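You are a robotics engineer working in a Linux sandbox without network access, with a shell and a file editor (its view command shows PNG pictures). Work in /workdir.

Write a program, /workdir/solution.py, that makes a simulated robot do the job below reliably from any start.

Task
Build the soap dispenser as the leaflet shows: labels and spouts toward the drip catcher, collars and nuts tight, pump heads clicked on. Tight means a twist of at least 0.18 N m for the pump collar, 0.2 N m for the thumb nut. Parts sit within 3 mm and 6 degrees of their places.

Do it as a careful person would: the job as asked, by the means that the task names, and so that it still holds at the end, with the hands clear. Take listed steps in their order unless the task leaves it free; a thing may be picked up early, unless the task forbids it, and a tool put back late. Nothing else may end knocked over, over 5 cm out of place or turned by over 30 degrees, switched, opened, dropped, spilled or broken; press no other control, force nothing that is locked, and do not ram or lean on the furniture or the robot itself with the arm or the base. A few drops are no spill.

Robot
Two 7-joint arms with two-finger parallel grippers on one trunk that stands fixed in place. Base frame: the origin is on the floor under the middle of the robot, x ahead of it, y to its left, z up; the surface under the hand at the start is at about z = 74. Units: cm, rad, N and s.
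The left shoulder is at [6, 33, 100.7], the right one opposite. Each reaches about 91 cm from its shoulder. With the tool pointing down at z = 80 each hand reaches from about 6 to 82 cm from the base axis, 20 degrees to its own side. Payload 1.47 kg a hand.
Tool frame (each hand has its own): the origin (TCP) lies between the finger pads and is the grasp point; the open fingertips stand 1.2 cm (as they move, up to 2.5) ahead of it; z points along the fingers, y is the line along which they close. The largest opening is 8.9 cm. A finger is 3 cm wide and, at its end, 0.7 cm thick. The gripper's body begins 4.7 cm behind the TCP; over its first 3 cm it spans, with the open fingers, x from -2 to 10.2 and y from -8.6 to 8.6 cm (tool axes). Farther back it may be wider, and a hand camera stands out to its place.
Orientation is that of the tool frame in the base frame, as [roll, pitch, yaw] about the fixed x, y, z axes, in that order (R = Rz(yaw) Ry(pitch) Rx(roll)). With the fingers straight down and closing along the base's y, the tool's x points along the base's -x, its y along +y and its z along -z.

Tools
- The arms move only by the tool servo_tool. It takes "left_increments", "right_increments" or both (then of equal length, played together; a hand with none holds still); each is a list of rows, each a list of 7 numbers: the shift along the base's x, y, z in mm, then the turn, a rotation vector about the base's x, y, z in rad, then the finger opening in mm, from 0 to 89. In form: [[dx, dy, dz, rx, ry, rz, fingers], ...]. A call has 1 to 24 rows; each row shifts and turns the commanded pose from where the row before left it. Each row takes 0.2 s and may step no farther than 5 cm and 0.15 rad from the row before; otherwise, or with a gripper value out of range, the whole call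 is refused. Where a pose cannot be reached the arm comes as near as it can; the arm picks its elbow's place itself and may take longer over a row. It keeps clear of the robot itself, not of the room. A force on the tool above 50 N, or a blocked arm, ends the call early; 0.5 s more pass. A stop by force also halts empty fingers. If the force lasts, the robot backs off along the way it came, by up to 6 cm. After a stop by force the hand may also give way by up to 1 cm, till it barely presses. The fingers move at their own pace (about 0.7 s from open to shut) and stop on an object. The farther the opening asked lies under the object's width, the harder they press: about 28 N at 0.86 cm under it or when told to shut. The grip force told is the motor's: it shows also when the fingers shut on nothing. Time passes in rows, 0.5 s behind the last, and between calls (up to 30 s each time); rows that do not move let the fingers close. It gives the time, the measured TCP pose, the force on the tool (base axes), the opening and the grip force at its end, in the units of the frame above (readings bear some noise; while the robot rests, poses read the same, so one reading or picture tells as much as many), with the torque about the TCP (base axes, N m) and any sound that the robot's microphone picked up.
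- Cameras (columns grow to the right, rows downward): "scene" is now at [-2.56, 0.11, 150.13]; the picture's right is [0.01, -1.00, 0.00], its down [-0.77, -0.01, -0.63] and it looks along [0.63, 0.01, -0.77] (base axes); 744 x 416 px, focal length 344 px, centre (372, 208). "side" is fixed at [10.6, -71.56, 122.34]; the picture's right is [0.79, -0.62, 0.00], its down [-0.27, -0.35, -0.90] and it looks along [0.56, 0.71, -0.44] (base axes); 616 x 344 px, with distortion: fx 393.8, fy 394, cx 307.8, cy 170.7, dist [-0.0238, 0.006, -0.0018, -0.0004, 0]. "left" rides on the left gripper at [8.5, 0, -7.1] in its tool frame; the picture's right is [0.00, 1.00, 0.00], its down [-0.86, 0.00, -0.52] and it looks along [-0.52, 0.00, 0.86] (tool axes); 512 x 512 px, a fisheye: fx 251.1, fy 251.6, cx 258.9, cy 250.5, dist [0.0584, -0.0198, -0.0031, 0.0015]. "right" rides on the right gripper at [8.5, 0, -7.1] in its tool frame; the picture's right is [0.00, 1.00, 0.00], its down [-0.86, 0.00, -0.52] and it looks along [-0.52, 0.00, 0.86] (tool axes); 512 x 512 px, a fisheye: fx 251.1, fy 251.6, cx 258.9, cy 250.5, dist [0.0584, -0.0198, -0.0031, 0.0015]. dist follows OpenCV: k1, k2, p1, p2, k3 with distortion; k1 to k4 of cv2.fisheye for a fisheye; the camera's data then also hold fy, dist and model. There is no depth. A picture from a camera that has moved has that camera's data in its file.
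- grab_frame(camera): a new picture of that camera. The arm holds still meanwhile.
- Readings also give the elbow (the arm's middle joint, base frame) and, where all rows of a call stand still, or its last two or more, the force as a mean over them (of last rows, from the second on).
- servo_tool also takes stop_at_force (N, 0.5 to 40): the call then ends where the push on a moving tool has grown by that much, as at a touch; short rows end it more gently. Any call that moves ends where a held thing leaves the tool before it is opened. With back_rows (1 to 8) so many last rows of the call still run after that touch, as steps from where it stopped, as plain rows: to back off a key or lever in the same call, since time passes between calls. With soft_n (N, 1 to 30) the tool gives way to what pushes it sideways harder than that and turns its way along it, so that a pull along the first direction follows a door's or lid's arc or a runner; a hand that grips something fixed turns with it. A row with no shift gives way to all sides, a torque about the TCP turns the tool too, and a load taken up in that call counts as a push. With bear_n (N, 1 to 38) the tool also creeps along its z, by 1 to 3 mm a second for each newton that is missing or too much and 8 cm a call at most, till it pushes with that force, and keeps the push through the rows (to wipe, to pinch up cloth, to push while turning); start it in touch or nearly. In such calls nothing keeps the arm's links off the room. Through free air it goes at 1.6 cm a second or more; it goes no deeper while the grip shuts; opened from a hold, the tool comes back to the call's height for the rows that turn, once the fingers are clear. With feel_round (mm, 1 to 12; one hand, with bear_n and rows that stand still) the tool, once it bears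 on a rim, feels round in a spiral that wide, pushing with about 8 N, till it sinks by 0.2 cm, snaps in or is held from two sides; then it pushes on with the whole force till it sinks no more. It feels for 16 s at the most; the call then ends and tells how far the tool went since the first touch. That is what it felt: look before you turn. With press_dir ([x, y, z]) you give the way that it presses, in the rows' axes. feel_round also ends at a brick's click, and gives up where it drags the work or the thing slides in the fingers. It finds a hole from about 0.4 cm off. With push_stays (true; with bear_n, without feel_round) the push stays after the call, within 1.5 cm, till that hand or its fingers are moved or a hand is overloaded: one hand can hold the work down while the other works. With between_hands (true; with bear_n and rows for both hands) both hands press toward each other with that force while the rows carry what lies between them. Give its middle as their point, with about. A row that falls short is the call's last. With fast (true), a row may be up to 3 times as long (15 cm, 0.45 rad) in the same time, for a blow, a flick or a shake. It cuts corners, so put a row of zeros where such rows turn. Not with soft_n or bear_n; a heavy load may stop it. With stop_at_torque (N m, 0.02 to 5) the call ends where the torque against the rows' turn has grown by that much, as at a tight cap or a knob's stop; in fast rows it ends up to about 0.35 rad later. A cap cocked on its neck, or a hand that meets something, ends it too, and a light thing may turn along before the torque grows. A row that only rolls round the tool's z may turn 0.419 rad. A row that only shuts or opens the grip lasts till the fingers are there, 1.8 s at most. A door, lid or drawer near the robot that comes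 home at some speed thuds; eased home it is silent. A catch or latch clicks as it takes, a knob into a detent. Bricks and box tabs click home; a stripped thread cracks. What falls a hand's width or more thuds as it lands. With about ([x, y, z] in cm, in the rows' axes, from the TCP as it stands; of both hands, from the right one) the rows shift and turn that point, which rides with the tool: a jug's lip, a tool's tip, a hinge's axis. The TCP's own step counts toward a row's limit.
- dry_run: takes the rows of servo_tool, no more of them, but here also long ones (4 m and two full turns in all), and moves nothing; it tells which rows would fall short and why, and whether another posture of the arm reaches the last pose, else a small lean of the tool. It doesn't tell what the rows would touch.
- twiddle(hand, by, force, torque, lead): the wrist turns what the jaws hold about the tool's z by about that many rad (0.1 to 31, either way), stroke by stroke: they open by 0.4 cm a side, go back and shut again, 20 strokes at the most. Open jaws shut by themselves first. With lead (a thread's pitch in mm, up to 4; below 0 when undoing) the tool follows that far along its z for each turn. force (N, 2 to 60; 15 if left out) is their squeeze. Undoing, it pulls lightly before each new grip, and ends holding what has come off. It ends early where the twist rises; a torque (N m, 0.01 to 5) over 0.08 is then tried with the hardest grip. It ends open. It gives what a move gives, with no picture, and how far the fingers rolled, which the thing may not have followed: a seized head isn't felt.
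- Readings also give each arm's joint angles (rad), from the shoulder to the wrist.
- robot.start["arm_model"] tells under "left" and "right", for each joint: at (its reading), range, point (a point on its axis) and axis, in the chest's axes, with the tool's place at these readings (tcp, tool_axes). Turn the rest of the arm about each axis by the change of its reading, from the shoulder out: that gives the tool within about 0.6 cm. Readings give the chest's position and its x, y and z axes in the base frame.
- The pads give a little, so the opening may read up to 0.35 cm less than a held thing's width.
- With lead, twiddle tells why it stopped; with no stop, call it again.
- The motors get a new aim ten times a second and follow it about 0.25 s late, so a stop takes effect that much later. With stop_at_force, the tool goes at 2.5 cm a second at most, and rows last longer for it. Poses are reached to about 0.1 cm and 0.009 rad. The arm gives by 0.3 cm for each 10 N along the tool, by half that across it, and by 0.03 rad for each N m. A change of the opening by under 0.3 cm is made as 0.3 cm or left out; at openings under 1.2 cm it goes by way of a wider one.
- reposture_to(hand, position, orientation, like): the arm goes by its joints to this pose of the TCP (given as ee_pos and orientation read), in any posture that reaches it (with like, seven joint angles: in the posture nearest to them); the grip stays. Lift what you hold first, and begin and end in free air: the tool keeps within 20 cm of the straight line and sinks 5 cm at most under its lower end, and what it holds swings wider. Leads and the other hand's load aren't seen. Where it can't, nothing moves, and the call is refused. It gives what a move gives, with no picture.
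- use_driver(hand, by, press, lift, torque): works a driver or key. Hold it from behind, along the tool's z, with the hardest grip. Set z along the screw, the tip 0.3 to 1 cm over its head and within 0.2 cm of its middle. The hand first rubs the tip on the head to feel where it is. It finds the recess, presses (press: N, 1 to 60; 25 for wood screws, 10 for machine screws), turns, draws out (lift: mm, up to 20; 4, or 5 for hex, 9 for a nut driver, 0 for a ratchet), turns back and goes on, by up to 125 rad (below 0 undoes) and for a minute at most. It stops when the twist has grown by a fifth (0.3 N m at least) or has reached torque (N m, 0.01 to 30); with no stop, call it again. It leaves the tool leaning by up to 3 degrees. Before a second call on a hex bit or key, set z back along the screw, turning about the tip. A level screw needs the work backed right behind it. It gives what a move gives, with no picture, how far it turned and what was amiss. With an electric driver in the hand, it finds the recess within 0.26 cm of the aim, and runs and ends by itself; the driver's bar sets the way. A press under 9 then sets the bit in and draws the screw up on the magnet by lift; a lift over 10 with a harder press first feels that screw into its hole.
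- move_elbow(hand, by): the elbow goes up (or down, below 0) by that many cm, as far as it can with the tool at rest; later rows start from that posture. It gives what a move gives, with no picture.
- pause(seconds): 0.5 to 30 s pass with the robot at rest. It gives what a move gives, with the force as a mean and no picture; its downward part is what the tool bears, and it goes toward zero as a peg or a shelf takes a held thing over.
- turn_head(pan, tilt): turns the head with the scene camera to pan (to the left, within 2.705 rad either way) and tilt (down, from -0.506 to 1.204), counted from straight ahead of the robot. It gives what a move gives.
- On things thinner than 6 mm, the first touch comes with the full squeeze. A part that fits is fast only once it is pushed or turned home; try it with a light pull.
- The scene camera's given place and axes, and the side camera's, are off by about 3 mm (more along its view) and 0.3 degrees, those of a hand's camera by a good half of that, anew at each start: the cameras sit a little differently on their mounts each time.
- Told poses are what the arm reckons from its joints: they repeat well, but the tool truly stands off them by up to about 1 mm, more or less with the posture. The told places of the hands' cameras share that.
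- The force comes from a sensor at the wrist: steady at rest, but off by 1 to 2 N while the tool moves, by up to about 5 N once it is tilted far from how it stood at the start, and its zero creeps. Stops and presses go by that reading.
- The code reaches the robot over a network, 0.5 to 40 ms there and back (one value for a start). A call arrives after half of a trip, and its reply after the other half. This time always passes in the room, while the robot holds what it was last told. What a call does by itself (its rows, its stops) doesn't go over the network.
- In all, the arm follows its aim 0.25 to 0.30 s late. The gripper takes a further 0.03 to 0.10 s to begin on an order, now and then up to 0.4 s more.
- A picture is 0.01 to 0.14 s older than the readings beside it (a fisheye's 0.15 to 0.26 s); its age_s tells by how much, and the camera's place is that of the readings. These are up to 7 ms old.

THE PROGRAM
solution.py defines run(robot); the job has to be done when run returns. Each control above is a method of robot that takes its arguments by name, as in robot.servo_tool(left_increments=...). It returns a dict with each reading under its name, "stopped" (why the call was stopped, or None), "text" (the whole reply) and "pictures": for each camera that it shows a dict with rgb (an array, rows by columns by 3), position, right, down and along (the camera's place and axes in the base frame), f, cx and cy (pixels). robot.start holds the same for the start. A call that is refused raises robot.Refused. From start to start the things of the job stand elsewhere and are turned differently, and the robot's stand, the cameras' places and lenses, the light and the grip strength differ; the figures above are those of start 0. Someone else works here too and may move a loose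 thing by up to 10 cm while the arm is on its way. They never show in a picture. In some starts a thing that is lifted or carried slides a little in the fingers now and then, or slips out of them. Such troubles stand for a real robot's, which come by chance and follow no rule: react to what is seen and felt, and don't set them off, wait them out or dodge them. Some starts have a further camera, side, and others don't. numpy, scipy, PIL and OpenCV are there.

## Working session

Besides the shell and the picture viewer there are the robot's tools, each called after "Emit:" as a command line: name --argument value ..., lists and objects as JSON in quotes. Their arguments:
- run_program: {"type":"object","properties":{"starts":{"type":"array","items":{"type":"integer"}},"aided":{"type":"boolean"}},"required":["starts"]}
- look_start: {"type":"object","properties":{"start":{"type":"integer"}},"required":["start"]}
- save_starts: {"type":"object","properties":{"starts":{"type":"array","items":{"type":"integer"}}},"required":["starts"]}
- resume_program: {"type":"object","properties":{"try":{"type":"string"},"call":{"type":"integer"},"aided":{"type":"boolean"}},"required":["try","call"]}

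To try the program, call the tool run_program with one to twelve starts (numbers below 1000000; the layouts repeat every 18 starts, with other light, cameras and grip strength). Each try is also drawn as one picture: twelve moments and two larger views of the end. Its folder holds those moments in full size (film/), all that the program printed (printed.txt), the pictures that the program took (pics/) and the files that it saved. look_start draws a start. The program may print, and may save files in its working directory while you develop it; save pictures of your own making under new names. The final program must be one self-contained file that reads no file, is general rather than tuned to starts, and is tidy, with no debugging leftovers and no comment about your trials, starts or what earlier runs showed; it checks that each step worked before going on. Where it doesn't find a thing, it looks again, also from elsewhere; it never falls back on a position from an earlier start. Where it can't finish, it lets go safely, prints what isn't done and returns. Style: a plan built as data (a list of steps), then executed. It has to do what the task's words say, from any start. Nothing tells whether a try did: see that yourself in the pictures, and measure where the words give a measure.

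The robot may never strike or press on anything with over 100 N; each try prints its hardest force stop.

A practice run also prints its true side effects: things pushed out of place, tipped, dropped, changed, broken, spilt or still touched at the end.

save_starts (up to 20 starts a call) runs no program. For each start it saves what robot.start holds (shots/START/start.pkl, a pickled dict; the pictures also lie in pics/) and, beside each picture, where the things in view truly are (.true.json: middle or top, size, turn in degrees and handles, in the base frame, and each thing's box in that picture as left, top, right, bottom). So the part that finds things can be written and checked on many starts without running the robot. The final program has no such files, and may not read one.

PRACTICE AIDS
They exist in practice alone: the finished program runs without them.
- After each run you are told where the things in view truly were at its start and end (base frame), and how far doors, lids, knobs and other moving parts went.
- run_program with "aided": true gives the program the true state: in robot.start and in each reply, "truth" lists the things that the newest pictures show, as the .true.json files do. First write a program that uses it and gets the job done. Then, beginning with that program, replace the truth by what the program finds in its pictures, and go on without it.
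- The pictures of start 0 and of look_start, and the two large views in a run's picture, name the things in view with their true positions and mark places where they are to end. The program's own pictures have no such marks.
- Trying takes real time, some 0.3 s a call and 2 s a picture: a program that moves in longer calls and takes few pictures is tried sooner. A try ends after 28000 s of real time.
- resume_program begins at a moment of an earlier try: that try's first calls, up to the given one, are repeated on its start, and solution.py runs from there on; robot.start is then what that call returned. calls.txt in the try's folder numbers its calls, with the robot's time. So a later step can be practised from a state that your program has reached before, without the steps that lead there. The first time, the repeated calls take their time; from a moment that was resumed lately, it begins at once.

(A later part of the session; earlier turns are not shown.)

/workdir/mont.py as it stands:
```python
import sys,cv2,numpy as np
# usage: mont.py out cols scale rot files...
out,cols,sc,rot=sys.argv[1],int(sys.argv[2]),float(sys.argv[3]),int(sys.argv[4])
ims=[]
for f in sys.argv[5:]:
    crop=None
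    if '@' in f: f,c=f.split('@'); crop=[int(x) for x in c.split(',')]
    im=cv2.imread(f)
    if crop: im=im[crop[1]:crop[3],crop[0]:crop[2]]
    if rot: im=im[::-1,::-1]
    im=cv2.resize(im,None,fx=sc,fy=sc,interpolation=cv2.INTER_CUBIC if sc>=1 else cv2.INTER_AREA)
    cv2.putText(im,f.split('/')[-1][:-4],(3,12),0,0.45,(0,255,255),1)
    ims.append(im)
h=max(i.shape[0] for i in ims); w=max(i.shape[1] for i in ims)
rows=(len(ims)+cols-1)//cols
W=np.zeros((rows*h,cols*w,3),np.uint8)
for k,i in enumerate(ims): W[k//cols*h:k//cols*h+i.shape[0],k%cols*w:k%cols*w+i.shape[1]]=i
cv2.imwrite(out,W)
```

Emit:
run_program --starts '[2,3,5,7,8,9,10,11,14,15,16,17]' --aided true

```text
start 2: the program ran to its end; ended at 106 s after 66 calls; force stops 0; side effects: none; picture: runs/012_start2/film.png
truly, at the start (base frame, cm): shampoo bottle middle [77.8, 27.5, 79.5], turned -18.0 degrees; pump tube middle [71.5, -21.3, 81.3], turned 76.0 degrees; conditioner bottle middle [75.0, 3.8, 79.5], turned 68.0 degrees; pump tube middle [70.2, -26.6, 81.3], turned 76.0 degrees; body wash bottle middle [41.7, 25.5, 79.5], turned -58.0 degrees; pump tube middle [68.9, -32.0, 81.3], turned 76.0 degrees; lock bar middle [58.2, 30.2, 74.4], turned -59.0 degrees; drip catcher middle [43.8, 3.5, 74.8], turned -79.0 degrees; pump collar middle [57.3, -23.4, 75.2], turned 79.0 degrees; pump head middle [48.5, -21.6, 75.4], turned -101.0 degrees; pump collar middle [56.1, -29.6, 75.2], turned 79.0 degrees; pump head middle [47.3, -27.9, 75.4], turned -101.0 degrees; pump collar middle [54.9, -35.9, 75.2], turned 79.0 degrees; pump head middle [46.0, -34.2, 75.4], turned -101.0 degrees; thumb nut middle [52.8, -41.3, 75.1], turned 79.0 degrees; thumb nut middle [45.0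, -39.8, 75.1], turned 79.0 degrees
truly, at the end (base frame, cm): shampoo bottle middle [77.8, 27.5, 79.5], turned -18.0 degrees; pump tube middle [71.5, -21.3, 81.3], turned 76.0 degrees; conditioner bottle middle [75.0, 3.8, 79.5], turned 68.0 degrees; pump tube middle [70.2, -26.6, 81.3], turned 76.0 degrees; body wash bottle middle [41.7, 25.5, 79.5], turned -58.0 degrees; pump tube middle [68.9, -32.0, 81.3], turned 76.0 degrees; lock bar middle [58.2, 30.2, 74.4], turned -59.0 degrees; drip catcher middle [43.8, 3.5, 74.8], turned -79.0 degrees; pump collar middle [57.3, -23.4, 75.2], turned 79.0 degrees; pump head middle [48.5, -21.6, 75.4], turned -101.0 degrees; pump collar middle [56.1, -29.6, 75.2], turned 79.0 degrees; pump head middle [47.3, -27.9, 75.4], turned -101.0 degrees; pump collar middle [54.9, -35.9, 75.2], turned 79.0 degrees; pump head middle [46.0, -34.2, 75.4], turned -101.0 degrees; thumb nut middle [52.8, -41.3, 75.1], turned 79.0 degrees; thumb nut middle [45.0, -39.8, 75.1], turned 79.0 degrees

start 3: the program ran to its end; ended at 112 s after 66 calls; force stops 0; side effects: none; picture: runs/012_start3/film.png
truly, at the start (base frame, cm): shampoo bottle middle [81.7, 29.4, 79.5], turned 29.0 degrees; pump tube middle [68.6, -15.8, 81.3], turned 96.0 degrees; conditioner bottle middle [66.9, 26.4, 79.5], turned 152.0 degrees; pump tube middle [69.2, -21.2, 81.3], turned 96.0 degrees; body wash bottle middle [75.3, 1.7, 79.5], turned -134.0 degrees; pump tube middle [69.8, -26.7, 81.3], turned 96.0 degrees; lock bar middle [57.6, 38.2, 74.4], turned -87.0 degrees; drip catcher middle [36.4, 18.4, 74.8], turned 82.0 degrees; pump collar middle [58.3, -16.1, 75.2], turned 88.0 degrees; pump head middle [49.3,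 -15.8, 75.4], turned -92.0 degrees; pump collar middle [58.0, -22.5, 75.2], turned 88.0 degrees; pump head middle [49.0, -22.2, 75.4], turned -92.0 degrees; pump collar middle [57.8, -28.9, 75.2], turned 88.0 degrees; pump head middle [48.8, -28.6, 75.4], turned -92.0 degrees; thumb nut middle [56.6, -34.6, 75.1], turned 88.0 degrees; thumb nut middle [48.6, -34.3, 75.1], turned 88.0 degrees
truly, at the end (base frame, cm): shampoo bottle middle [81.7, 29.4, 79.5], turned 29.0 degrees; pump tube middle [68.6, -15.8, 81.3], turned 96.0 degrees; conditioner bottle middle [66.9, 26.4, 79.5], turned 152.0 degrees; pump tube middle [69.2, -21.2, 81.3], turned 96.0 degrees; body wash bottle middle [75.3, 1.7, 79.5], turned -134.0 degrees; pump tube middle [69.8, -26.7, 81.3], turned 96.0 degrees; lock bar middle [57.6, 38.2, 74.4], turned -87.0 degrees; drip catcher middle [36.4, 18.4, 74.8], turned 82.0 degrees; pump collar middle [58.3, -16.1, 75.2], turned 88.0 degrees; pump head middle [49.3, -15.8, 75.4], turned -92.0 degrees; pump collar middle [58.0, -22.5, 75.2], turned 88.0 degrees; pump head middle [49.0, -22.2, 75.4], turned -92.0 degrees; pump collar middle [57.8, -28.9, 75.2], turned 88.0 degrees; pump head middle [48.8, -28.6, 75.4], turned -92.0 degrees; thumb nut middle [56.6, -34.6, 75.1], turned 88.0 degrees; thumb nut middle [48.6, -34.3, 75.1], turned 88.0 degrees

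start 5: the program ran to its end; ended at 110 s after 66 calls; force stops 0; side effects: none; picture: runs/012_start5/film.png
truly, at the start (base frame, cm): shampoo bottle middle [77.0, 22.2, 79.5], turned -131.0 degrees; pump tube middle [76.0, -8.5, 81.3], turned 78.0 degrees; conditioner bottle middle [85.2, 34.7, 79.5], turned 160.0 degrees; pump tube middle [74.8, -13.9, 81.3], turned 78.0 degrees; body wash bottle middle [35.7, 43.8, 79.5], turned -150.0 degrees; pump tube middle [73.7, -19.3, 81.3], turned 78.0 degrees; lock bar middle [62.7, 42.1, 74.4], turned -107.0 degrees; drip catcher middle [47.2, 28.6, 74.8], turned 106.0 degrees; pump collar middle [57.4, -14.1, 75.2], turned 93.0 degrees; pump head middle [48.4, -14.5, 75.4], turned -87.0 degrees; pump collar middle [57.7, -20.4, 75.2], turned 93.0 degrees; pump head middle [48.7, -20.9, 75.4], turned -87.0 degrees; pump collar middle [58.0, -26.8, 75.2], turned 93.0 degrees; pump head middle [49.1, -27.3, 75.4], turned -87.0 degrees; thumb nut middle [57.3, -32.6, 75.1], turned 93.0 degrees; thumb nut middle [49.4, -33.0, 75.1], turned 93.0 degrees
truly, at the end (base frame, cm): shampoo bottle middle [77.0, 22.2, 79.5], turned -131.0 degrees; pump tube middle [76.0, -8.5, 81.3], turned 78.0 degrees; conditioner bottle middle [85.2, 34.7, 79.5], turned 160.0 degrees; pump tube middle [74.8, -13.9, 81.3], turned 78.0 degrees; body wash bottle middle [35.7, 43.8, 79.5], turned -150.0 degrees; pump tube middle [73.7, -19.3, 81.3], turned 78.0 degrees; lock bar middle [62.7, 42.1, 74.4], turned -107.0 degrees; drip catcher middle [47.2, 28.6, 74.8], turned 106.0 degrees; pump collar middle [57.4, -14.1, 75.2], turned 93.0 degrees; pump head middle [48.4, -14.5, 75.4], turned -87.0 degrees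; pump collar middle [57.7, -20.4, 75.2], turned 93.0 degrees; pump head middle [48.7, -20.9, 75.4], turned -87.0 degrees; pump collar middle [58.0, -26.8, 75.2], turned 93.0 degrees; pump head middle [49.1, -27.3, 75.4], turned -87.0 degrees; thumb nut middle [57.3, -32.6, 75.1], turned 93.0 degrees; thumb nut middle [49.4, -33.0, 75.1], turned 93.0 degrees

start 7: the program ran to its end; ended at 109 s after 66 calls; force stops 0; side effects: none; picture: runs/012_start7/film.png
truly, at the start (base frame, cm): shampoo bottle middle [75.3, 30.8, 79.5], turned 83.0 degrees; pump tube middle [81.4, -18.0, 81.3], turned 86.0 degrees; conditioner bottle middle [72.2, 18.2, 79.5], turned -28.0 degrees; pump tube middle [81.0, -23.5, 81.3], turned 86.0 degrees; body wash bottle middle [47.1, 7.8, 79.5], turned -71.0 degrees; pump tube middle [80.7, -29.0, 81.3], turned 86.0 degrees; lock bar middle [64.0, 26.1, 74.4], turned -88.0 degrees; drip catcher middle [39.8, 24.1, 74.8], turned 8.0 degrees; pump collar middle [61.2, -29.7, 75.2], turned 94.0 degrees; pump head middle [52.2, -30.3, 75.4], turned -86.0 degrees; pump collar middle [61.6, -36.1, 75.2], turned 94.0 degrees; pump head middle [52.7, -36.7, 75.4], turned -86.0 degrees; pump collar middle [62.1, -42.5, 75.2], turned 94.0 degrees; pump head middle [53.1, -43.1, 75.4], turned -86.0 degrees; thumb nut middle [61.4, -48.2, 75.1], turned 94.0 degrees; thumb nut middle [53.5, -48.8, 75.1], turned 94.0 degrees
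truly, at the end (base frame, cm): shampoo bottle middle [75.3, 30.8, 79.5], turned 83.0 degrees; pump tube middle [81.4, -18.0, 81.3], turned 86.0 degrees; conditioner bottle middle [72.2, 18.2, 79.5], turned -28.0 degrees; pump tube middle [81.0, -23.5, 81.3], turned 86.0 degrees; body wash bottle middle [47.1, 7.8, 79.5], turned -71.0 degrees; pump tube middle [80.7, -29.0, 81.3], turned 86.0 degrees; lock bar middle [64.0, 26.1, 74.4], turned -88.0 degrees; drip catcher middle [39.8, 24.1, 74.8], turned 8.0 degrees; pump collar middle [61.2, -29.7, 75.2], turned 94.0 degrees; pump head middle [52.2, -30.3, 75.4], turned -86.0 degrees; pump collar middle [61.6, -36.1, 75.2], turned 94.0 degrees; pump head middle [52.7, -36.7, 75.4], turned -86.0 degrees; pump collar middle [62.1, -42.5, 75.2], turned 94.0 degrees; pump head middle [53.1, -43.1, 75.4], turned -86.0 degrees; thumb nut middle [61.4, -48.2, 75.1], turned 94.0 degrees; thumb nut middle [53.5, -48.8, 75.1], turned 94.0 degrees

start 8: the program ran to its end; ended at 112 s after 66 calls; force stops 0; side effects: none; picture: runs/012_start8/film.png
truly, at the start (base frame, cm): shampoo bottle middle [74.4, 40.3, 79.5], turned 143.0 degrees; pump tube middle [76.7, -12.0, 81.3], turned 78.0 degrees; conditioner bottle middle [75.4, 15.9, 79.5], turned 29.0 degrees; pump tube middle [75.5, -17.4, 81.3], turned 78.0 degrees; body wash bottle middle [76.7, 4.5, 79.5], turned 80.0 degrees; pump tube middle [74.4, -22.8, 81.3], turned 78.0 degrees; lock bar middle [60.0, 50.9, 74.4], turned -103.0 degrees; drip catcher middle [41.1, 9.8, 74.8], turned -97.0 degrees; pump collar middle [62.0, -11.8, 75.2], turned 87.0 degrees; pump head middle [53.0, -11.3, 75.4], turned -93.0 degrees; pump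 collar middle [61.6, -18.2, 75.2], turned 87.0 degrees; pump head middle [52.6, -17.7, 75.4], turned -93.0 degrees; pump collar middle [61.3, -24.6, 75.2], turned 87.0 degrees; pump head middle [52.3, -24.1, 75.4], turned -93.0 degrees; thumb nut middle [59.9, -30.2, 75.1], turned 87.0 degrees; thumb nut middle [51.9, -29.8, 75.1], turned 87.0 degrees
truly, at the end (base frame, cm): shampoo bottle middle [74.4, 40.3, 79.5], turned 143.0 degrees; pump tube middle [76.7, -12.0, 81.3], turned 78.0 degrees; conditioner bottle middle [75.4, 15.9, 79.5], turned 29.0 degrees; pump tube middle [75.5, -17.4, 81.3], turned 78.0 degrees; body wash bottle middle [76.7, 4.5, 79.5], turned 80.0 degrees; pump tube middle [74.4, -22.8, 81.3], turned 78.0 degrees; lock bar middle [60.0, 50.9, 74.4], turned -103.0 degrees; drip catcher middle [41.1, 9.8, 74.8], turned -97.0 degrees; pump collar middle [62.0, -11.8, 75.2], turned 87.0 degrees; pump head middle [53.0, -11.3, 75.4], turned -93.0 degrees; pump collar middle [61.6, -18.2, 75.2], turned 87.0 degrees; pump head middle [52.6, -17.7, 75.4], turned -93.0 degrees; pump collar middle [61.3, -24.6, 75.2], turned 87.0 degrees; pump head middle [52.3, -24.1, 75.4], turned -93.0 degrees; thumb nut middle [59.9, -30.2, 75.1], turned 87.0 degrees; thumb nut middle [51.9, -29.8, 75.1], turned 87.0 degrees

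start 9: the program ran to its end; ended at 109 s after 66 calls; force stops 0; side effects: none; picture: runs/012_start9/film.png
truly, at the start (base frame, cm): shampoo bottle middle [74.2, 23.0, 79.5], turned -11.0 degrees; pump tube middle [74.3, -19.5, 81.3], turned 83.0 degrees; conditioner bottle middle [79.4, 37.1, 79.5], turned 43.0 degrees; pump tube middle [73.6, -25.0, 81.3], turned 83.0 degrees; body wash bottle middle [52.5, 40.6, 79.5], turned 2.0 degrees; pump tube middle [72.9, -30.5, 81.3], turned 83.0 degrees; lock bar middle [61.7, 35.8, 74.4], turned -92.0 degrees; drip catcher middle [43.9, 11.4, 74.8], turned -166.0 degrees; pump collar middle [62.6, -24.8, 75.2], turned 86.0 degrees; pump head middle [53.6, -24.1, 75.4], turned -94.0 degrees; pump collar middle [62.1, -31.2, 75.2], turned 86.0 degrees; pump head middle [53.1, -30.5, 75.4], turned -94.0 degrees; pump collar middle [61.6, -37.6, 75.2], turned 86.0 degrees; pump head middle [52.6, -36.9, 75.4], turned -94.0 degrees; thumb nut middle [60.2, -43.2, 75.1], turned 86.0 degrees; thumb nut middle [52.2, -42.6, 75.1], turned 86.0 degrees
truly, at the end (base frame, cm): shampoo bottle middle [74.2, 23.0, 79.5], turned -11.0 degrees; pump tube middle [74.3, -19.5, 81.3], turned 83.0 degrees; conditioner bottle middle [79.4, 37.1, 79.5], turned 43.0 degrees; pump tube middle [73.6, -25.0, 81.3], turned 83.0 degrees; body wash bottle middle [52.5, 40.6, 79.5], turned 2.0 degrees; pump tube middle [72.9, -30.5, 81.3], turned 83.0 degrees; lock bar middle [61.7, 35.8, 74.4], turned -92.0 degrees; drip catcher middle [43.9, 11.4, 74.8], turned -166.0 degrees; pump collar middle [62.6, -24.8, 75.2], turned 86.0 degrees; pump head middle [53.6, -24.1, 75.4], turned -94.0 degrees; pump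 collar middle [62.1, -31.2, 75.2], turned 86.0 degrees; pump head middle [53.1, -30.5, 75.4], turned -94.0 degrees; pump collar middle [61.6, -37.6, 75.2], turned 86.0 degrees; pump head middle [52.6, -36.9, 75.4], turned -94.0 degrees; thumb nut middle [60.2, -43.2, 75.1], turned 86.0 degrees; thumb nut middle [52.2, -42.6, 75.1], turned 86.0 degrees

start 10: the program ran to its end; ended at 114 s after 66 calls; force stops 0; side effects: none; picture: runs/012_start10/film.png
truly, at the start (base frame, cm): shampoo bottle middle [83.8, 47.2, 79.5], turned 139.0 degrees; pump tube middle [75.1, -19.0, 81.3], turned 76.0 degrees; conditioner bottle middle [38.5, 24.7, 79.5], turned 170.0 degrees; pump tube middle [73.8, -24.4, 81.3], turned 76.0 degrees; body wash bottle middle [78.8, 36.5, 79.5], turned -134.0 degrees; pump tube middle [72.5, -29.7, 81.3], turned 76.0 degrees; lock bar middle [64.5, 39.6, 74.4], turned -94.0 degrees; drip catcher middle [51.9, 38.6, 74.8], turned -89.0 degrees; pump collar middle [54.6, -17.2, 75.2], turned 107.0 degrees; pump head middle [46.0, -19.9, 75.4], turned -73.0 degrees; pump collar middle [56.5, -23.3, 75.2], turned 107.0 degrees; pump head middle [47.9, -26.0, 75.4], turned -73.0 degrees; pump collar middle [58.4, -29.4, 75.2], turned 107.0 degrees; pump head middle [49.8, -32.1, 75.4], turned -73.0 degrees; thumb nut middle [59.2, -35.2, 75.1], turned 107.0 degrees; thumb nut middle [51.5, -37.6, 75.1], turned 107.0 degrees
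truly, at the end (base frame, cm): shampoo bottle middle [83.8, 47.2, 79.5], turned 139.0 degrees; pump tube middle [75.1, -19.0, 81.3], turned 76.0 degrees; conditioner bottle middle [38.5, 24.7, 79.5], turned 170.0 degrees; pump tube middle [73.8, -24.4, 81.3], turned 76.0 degrees; body wash bottle middle [78.8, 36.5, 79.5], turned -134.0 degrees; pump tube middle [72.5, -29.7, 81.3], turned 76.0 degrees; lock bar middle [64.5, 39.6, 74.4], turned -94.0 degrees; drip catcher middle [51.9, 38.6, 74.8], turned -89.0 degrees; pump collar middle [54.6, -17.2, 75.2], turned 107.0 degrees; pump head middle [46.0, -19.9, 75.4], turned -73.0 degrees; pump collar middle [56.5, -23.3, 75.2], turned 107.0 degrees; pump head middle [47.9, -26.0, 75.4], turned -73.0 degrees; pump collar middle [58.4, -29.4, 75.2], turned 107.0 degrees; pump head middle [49.8, -32.1, 75.4], turned -73.0 degrees; thumb nut middle [59.2, -35.2, 75.1], turned 107.0 degrees; thumb nut middle [51.5, -37.6, 75.1], turned 107.0 degrees

start 11: the program ran to its end; ended at 106 s after 66 calls; force stops 0; side effects: none; picture: runs/012_start11/film.png
truly, at the start (base frame, cm): shampoo bottle middle [76.3, 24.3, 79.5], turned -144.0 degrees; pump tube middle [73.9, -17.2, 81.3], turned 105.0 degrees; conditioner bottle middle [83.8, 37.6, 79.5], turned 60.0 degrees; pump tube middle [75.3, -22.5, 81.3], turned 105.0 degrees; body wash bottle middle [48.4, 8.5, 79.5], turned 154.0 degrees; pump tube middle [76.7, -27.8, 81.3], turned 105.0 degrees; lock bar middle [64.6, 57.5, 74.4], turned 173.0 degrees; drip catcher middle [53.3, 40.6, 74.8], turned 40.0 degrees; pump collar middle [60.6, -16.4, 75.2], turned 99.0 degrees; pump head middle [51.7, -17.8, 75.4], turned -81.0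 degrees; pump collar middle [61.6, -22.7, 75.2], turned 99.0 degrees; pump head middle [52.8, -24.1, 75.4], turned -81.0 degrees; pump collar middle [62.7, -29.0, 75.2], turned 99.0 degrees; pump head middle [53.8, -30.5, 75.4], turned -81.0 degrees; thumb nut middle [62.6, -34.8, 75.1], turned 99.0 degrees; thumb nut middle [54.7, -36.1, 75.1], turned 99.0 degrees
truly, at the end (base frame, cm): shampoo bottle middle [76.3, 24.3, 79.5], turned -144.0 degrees; pump tube middle [73.9, -17.2, 81.3], turned 105.0 degrees; conditioner bottle middle [83.8, 37.6, 79.5], turned 60.0 degrees; pump tube middle [75.3, -22.5, 81.3], turned 105.0 degrees; body wash bottle middle [48.4, 8.5, 79.5], turned 154.0 degrees; pump tube middle [76.7, -27.8, 81.3], turned 105.0 degrees; lock bar middle [64.6, 57.5, 74.4], turned 173.0 degrees; drip catcher middle [53.3, 40.6, 74.8], turned 40.0 degrees; pump collar middle [60.6, -16.4, 75.2], turned 99.0 degrees; pump head middle [51.7, -17.8, 75.4], turned -81.0 degrees; pump collar middle [61.6, -22.7, 75.2], turned 99.0 degrees; pump head middle [52.8, -24.1, 75.4], turned -81.0 degrees; pump collar middle [62.7, -29.0, 75.2], turned 99.0 degrees; pump head middle [53.8, -30.5, 75.4], turned -81.0 degrees; thumb nut middle [62.6, -34.8, 75.1], turned 99.0 degrees; thumb nut middle [54.7, -36.1, 75.1], turned 99.0 degrees

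start 14: the program ran to its end; ended at 106 s after 66 calls; force stops 0; side effects: none; picture: runs/012_start14/film.png
truly, at the start (base frame, cm): shampoo bottle middle [84.9, 27.6, 79.5], turned 107.0 degrees; pump tube middle [70.9, -28.8, 81.3], turned 73.0 degrees; conditioner bottle middle [82.3, 36.1, 79.5], turned 97.0 degrees; pump tube middle [69.3, -34.1, 81.3], turned 73.0 degrees; body wash bottle middle [47.9, -7.5, 79.5], turned 73.0 degrees; pump tube middle [67.8, -39.3, 81.3], turned 73.0 degrees; lock bar middle [43.8, 37.8, 74.4], turned 18.0 degrees; drip catcher middle [36.0, 21.2, 74.8], turned 179.0 degrees; pump collar middle [52.6, -22.7, 75.2], turned 105.0 degrees; pump head middle [43.9, -25.0, 75.4], turned -75.0 degrees; pump collar middle [54.3, -28.8, 75.2], turned 105.0 degrees; pump head middle [45.6, -31.2, 75.4], turned -75.0 degrees; pump collar middle [55.9, -35.0, 75.2], turned 105.0 degrees; pump head middle [47.2, -37.4, 75.4], turned -75.0 degrees; thumb nut middle [56.4, -40.8, 75.1], turned 105.0 degrees; thumb nut middle [48.7, -42.9, 75.1], turned 105.0 degrees
truly, at the end (base frame, cm): shampoo bottle middle [84.9, 27.6, 79.5], turned 107.0 degrees; pump tube middle [70.9, -28.8, 81.3], turned 73.0 degrees; conditioner bottle middle [82.3, 36.1, 79.5], turned 97.0 degrees; pump tube middle [69.3, -34.1, 81.3], turned 73.0 degrees; body wash bottle middle [47.9, -7.5, 79.5], turned 73.0 degrees; pump tube middle [67.8, -39.3, 81.3], turned 73.0 degrees; lock bar middle [43.8, 37.8, 74.4], turned 18.0 degrees; drip catcher middle [36.0, 21.2, 74.8], turned 179.0 degrees; pump collar middle [52.6, -22.7, 75.2], turned 105.0 degrees; pump head middle [43.9, -25.0, 75.4], turned -75.0 degrees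; pump collar middle [54.3, -28.8, 75.2], turned 105.0 degrees; pump head middle [45.6, -31.2, 75.4], turned -75.0 degrees; pump collar middle [55.9, -35.0, 75.2], turned 105.0 degrees; pump head middle [47.2, -37.4, 75.4], turned -75.0 degrees; thumb nut middle [56.4, -40.8, 75.1], turned 105.0 degrees; thumb nut middle [48.7, -42.9, 75.1], turned 105.0 degrees

start 15: the program ran to its end; ended at 111 s after 66 calls; force stops 0; side effects: none; picture: runs/012_start15/film.png
truly, at the start (base frame, cm): shampoo bottle middle [78.2, 12.0, 79.5], turned 31.0 degrees; pump tube middle [73.6, -25.2, 81.3], turned 89.0 degrees; conditioner bottle middle [78.1, -6.1, 79.5], turned 124.0 degrees; pump tube middle [73.4, -30.6, 81.3], turned 89.0 degrees; body wash bottle middle [73.1, 23.3, 79.5], turned -126.0 degrees; pump tube middle [73.3, -36.1, 81.3], turned 89.0 degrees; lock bar middle [47.9, 20.9, 74.4], turned -103.0 degrees; drip catcher middle [74.6, 41.0, 74.8], turned 138.0 degrees; pump collar middle [60.7, -21.3, 75.2], turned 98.0 degrees; pump head middle [51.8, -22.6, 75.4], turned -82.0 degrees; pump collar middle [61.6, -27.6, 75.2], turned 98.0 degrees; pump head middle [52.7, -28.9, 75.4], turned -82.0 degrees; pump collar middle [62.6, -34.0, 75.2], turned 98.0 degrees; pump head middle [53.7, -35.3, 75.4], turned -82.0 degrees; thumb nut middle [62.4, -39.7, 75.1], turned 98.0 degrees; thumb nut middle [54.5, -40.9, 75.1], turned 98.0 degrees
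truly, at the end (base frame, cm): shampoo bottle middle [78.2, 12.0, 79.5], turned 31.0 degrees; pump tube middle [73.6, -25.2, 81.3], turned 89.0 degrees; conditioner bottle middle [78.1, -6.1, 79.5], turned 124.0 degrees; pump tube middle [73.4, -30.6, 81.3], turned 89.0 degrees; body wash bottle middle [73.1, 23.3, 79.5], turned -126.0 degrees; pump tube middle [73.3, -36.1, 81.3], turned 89.0 degrees; lock bar middle [47.9, 20.9, 74.4], turned -103.0 degrees; drip catcher middle [74.6, 41.0, 74.8], turned 138.0 degrees; pump collar middle [60.7, -21.3, 75.2], turned 98.0 degrees; pump head middle [51.8, -22.6, 75.4], turned -82.0 degrees; pump collar middle [61.6, -27.6, 75.2], turned 98.0 degrees; pump head middle [52.7, -28.9, 75.4], turned -82.0 degrees; pump collar middle [62.6, -34.0, 75.2], turned 98.0 degrees; pump head middle [53.7, -35.3, 75.4], turned -82.0 degrees; thumb nut middle [62.4, -39.7, 75.1], turned 98.0 degrees; thumb nut middle [54.5, -40.9, 75.1], turned 98.0 degrees

start 16: the program ran to its end; ended at 112 s after 66 calls; force stops 0; side effects: none; picture: runs/012_start16/film.png
truly, at the start (base frame, cm): shampoo bottle middle [74.1, 43.5, 79.5], turned -98.0 degrees; pump tube middle [74.5, -21.8, 81.3], turned 105.0 degrees; conditioner bottle middle [44.4, 7.7, 79.5], turned -82.0 degrees; pump tube middle [75.9, -27.1, 81.3], turned 105.0 degrees; body wash bottle middle [37.2, 17.5, 79.5], turned -130.0 degrees; pump tube middle [77.4, -32.4, 81.3], turned 105.0 degrees; lock bar middle [78.3, 21.9, 74.4], turned -95.0 degrees; drip catcher middle [56.3, 50.1, 74.8], turned -167.0 degrees; pump collar middle [60.6, -21.6, 75.2], turned 89.0 degrees; pump head middle [51.6, -21.5, 75.4], turned -91.0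 degrees; pump collar middle [60.5, -28.0, 75.2], turned 89.0 degrees; pump head middle [51.5, -27.9, 75.4], turned -91.0 degrees; pump collar middle [60.5, -34.4, 75.2], turned 89.0 degrees; pump head middle [51.5, -34.3, 75.4], turned -91.0 degrees; thumb nut middle [59.4, -40.1, 75.1], turned 89.0 degrees; thumb nut middle [51.4, -40.0, 75.1], turned 89.0 degrees
truly, at the end (base frame, cm): shampoo bottle middle [74.1, 43.5, 79.5], turned -98.0 degrees; pump tube middle [74.5, -21.8, 81.3], turned 105.0 degrees; conditioner bottle middle [44.4, 7.7, 79.5], turned -82.0 degrees; pump tube middle [75.9, -27.1, 81.3], turned 105.0 degrees; body wash bottle middle [37.2, 17.5, 79.5], turned -130.0 degrees; pump tube middle [77.4, -32.4, 81.3], turned 105.0 degrees; lock bar middle [78.3, 21.9, 74.4], turned -95.0 degrees; drip catcher middle [56.3, 50.1, 74.8], turned -167.0 degrees; pump collar middle [60.6, -21.6, 75.2], turned 89.0 degrees; pump head middle [51.6, -21.5, 75.4], turned -91.0 degrees; pump collar middle [60.5, -28.0, 75.2], turned 89.0 degrees; pump head middle [51.5, -27.9, 75.4], turned -91.0 degrees; pump collar middle [60.5, -34.4, 75.2], turned 89.0 degrees; pump head middle [51.5, -34.3, 75.4], turned -91.0 degrees; thumb nut middle [59.4, -40.1, 75.1], turned 89.0 degrees; thumb nut middle [51.4, -40.0, 75.1], turned 89.0 degrees

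start 17: the program ran to its end; ended at 112 s after 66 calls; force stops 0; side effects: none; picture: runs/012_start17/film.png
truly, at the start (base frame, cm): shampoo bottle middle [53.1, 40.6, 79.5], turned 148.0 degrees; pump tube middle [67.6, -30.1, 81.3], turned 88.0 degrees; conditioner bottle middle [78.9, 11.7, 79.5], turned 54.0 degrees; pump tube middle [67.5, -35.6, 81.3], turned 88.0 degrees; body wash bottle middle [87.0, 25.6, 79.5], turned -125.0 degrees; pump tube middle [67.3, -41.1, 81.3], turned 88.0 degrees; lock bar middle [65.6, 31.0, 74.4], turned -72.0 degrees; drip catcher middle [46.0, 7.5, 74.8], turned 98.0 degrees; pump collar middle [53.9, -20.6, 75.2], turned 95.0 degrees; pump head middle [44.9, -21.4, 75.4], turned -85.0 degrees; pump collar middle [54.5, -26.9, 75.2], turned 95.0 degrees; pump head middle [45.5, -27.7, 75.4], turned -85.0 degrees; pump collar middle [55.0, -33.3, 75.2], turned 95.0 degrees; pump head middle [46.1, -34.1, 75.4], turned -85.0 degrees; thumb nut middle [54.6, -39.1, 75.1], turned 95.0 degrees; thumb nut middle [46.6, -39.8, 75.1], turned 95.0 degrees
truly, at the end (base frame, cm): shampoo bottle middle [53.1, 40.6, 79.5], turned 148.0 degrees; pump tube middle [67.6, -30.1, 81.3], turned 88.0 degrees; conditioner bottle middle [78.9, 11.7, 79.5], turned 54.0 degrees; pump tube middle [67.5, -35.6, 81.3], turned 88.0 degrees; body wash bottle middle [87.0, 25.6, 79.5], turned -125.0 degrees; pump tube middle [67.3, -41.1, 81.3], turned 88.0 degrees; lock bar middle [65.6, 31.0, 74.4], turned -72.0 degrees; drip catcher middle [46.0, 7.5, 74.8], turned 98.0 degrees; pump collar middle [53.9, -20.6, 75.2], turned 95.0 degrees; pump head middle [44.9, -21.4, 75.4], turned -85.0 degrees; pump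 collar middle [54.5, -26.9, 75.2], turned 95.0 degrees; pump head middle [45.5, -27.7, 75.4], turned -85.0 degrees; pump collar middle [55.0, -33.3, 75.2], turned 95.0 degrees; pump head middle [46.1, -34.1, 75.4], turned -85.0 degrees; thumb nut middle [54.6, -39.1, 75.1], turned 95.0 degrees; thumb nut middle [46.6, -39.8, 75.1], turned 95.0 degrees
```

```bash
cd /workdir; cat runs/012_start17/log.txt; cat runs/012*/log.txt | awk '$NF>0.3'
```

```text
s_l1 23.2 [-0.086, 0.01, 0.106, 1.976, -0.01, 0.719, 0.031] 0.0 0.06
s_l2 26.0 [0.23, -0.74, 0.309, 2.58, 0.185, 0.852, 0.063] -0.31 0.07
s_r1 31.6 [0.408, -0.255, -0.274, 2.241, -0.178, 0.721, 0.236] 0.08 0.07
s_r2 34.2 [0.56, 0.262, -0.084, 1.66, -0.044, 0.791, 0.161] -0.02 0.05
c_r0 36.0 [0.569, 0.367, -0.073, 1.868, 0.033, 0.367, -0.002] -0.03 0.05
c_r1 39.6 [0.602, 0.944, -0.26, 0.749, 0.211, 1.471, 1.257] -0.22 0.08
c_r2 45.0 [0.44, 0.887, 0.159, 0.843, -0.124, 1.421, -1.227] 0.13 0.15
tray 49.0 [0.188, -0.374, -0.141, 2.66, -0.119, 0.414, 0.075] 0.06 0.1
collar 51.1 [0.19, 0.124, -0.073, 2.522, -0.202, 0.152, 0.314] -0.01 0.02
nut 54.5 [0.316, -0.103, -0.494, 2.793, 0.152, 0.098, -0.332] 0.05 0.07
head 58.1 [-0.028, -0.11, 0.302, 2.782, -0.443, 0.14, 0.707] -0.03 0.03
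rack 61.1 [0.089, -0.206, -0.131, 2.382, -0.052, 0.424, 0.038] 0.03 0.04
tube 63.3 [0.08, 0.262, -0.124, 2.051, 0.08, 0.346, -0.059] -0.03 0.05
c_l0 70.2 [0.349, 0.356, 0.147, 1.887, -0.159, 0.363, 0.141] 0.05 0.05
c_l1 73.8 [0.349, 0.934, 0.361, 0.785, -0.29, 1.463, -1.166] 0.3 0.07
c_l2 79.2 [0.506, 0.899, -0.04, 0.815, 0.031, 1.429, 1.316] -0.03 0.15
shampoo0 82.8 [0.187, -0.284, -0.368, 2.566, -0.281, 0.311, 0.209] 0.11 0.09
shampoo1 84.6 [0.269, -0.096, -0.431, 2.436, -0.08, 0.527, 0.059] 0.04 0.02
conditioner0 88.2 [0.394, 0.658, -0.152, 1.353, 0.159, 0.604, -0.094] -0.09 0.11
conditioner1 89.9 [0.374, 0.703, -0.096, 1.553, 0.199, 0.192, -0.148] -0.06 0.03
body0 92.3 [0.197, 0.918, -0.213, 0.92, 0.222, 0.778, -0.086] -0.17 0.06
body1 94.1 [0.204, 0.911, -0.164, 1.196, 0.264, 0.347, -0.159] -0.13 0.06
catcher0 97.9 [0.546, -0.284, 0.024, 2.581, 0.016, 0.305, -0.009] -0.01 0.08
catcher1 100.7 [0.682, 0.028, -0.166, 2.246, 0.204, 0.771, -1.054] -0.0 0.05
bar0 104.5 [0.389, 0.12, -0.356, 2.157, 0.119, 0.328, -0.089] -0.04 0.08
bar1 107.9 [0.157, 0.454, -0.215, 1.658, 0.311, 1.012, -1.452] -0.1 0.12
```

```bash
mkdir -p /workdir/src; cd /workdir; python3 mont.py v/a.png 4 2 0 runs/012_start17/collar.png@160,130,350,320 runs/012_start17/nut.png@160,130,350,320 runs/012_start17/head.png@160,160,350,350 runs/012_start17/tube.png@160,180,350,370 runs/012_start17/body1.png@160,160,350,350 runs/012_start17/shampoo1.png@160,160,350,350 runs/009_start0/nut0d.png@160,190,350,380 runs/009_start0/head0d.png@160,200,350,390 runs/007_start0/col0c.png@160,170,350,360 runs/006_start0/tube0c.png@160,170,350,360 runs/006_start0/tube0d.png@160,170,350,360 runs/006_start0/sham102.png@160,170,350,360
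```

```text
(no output)
```

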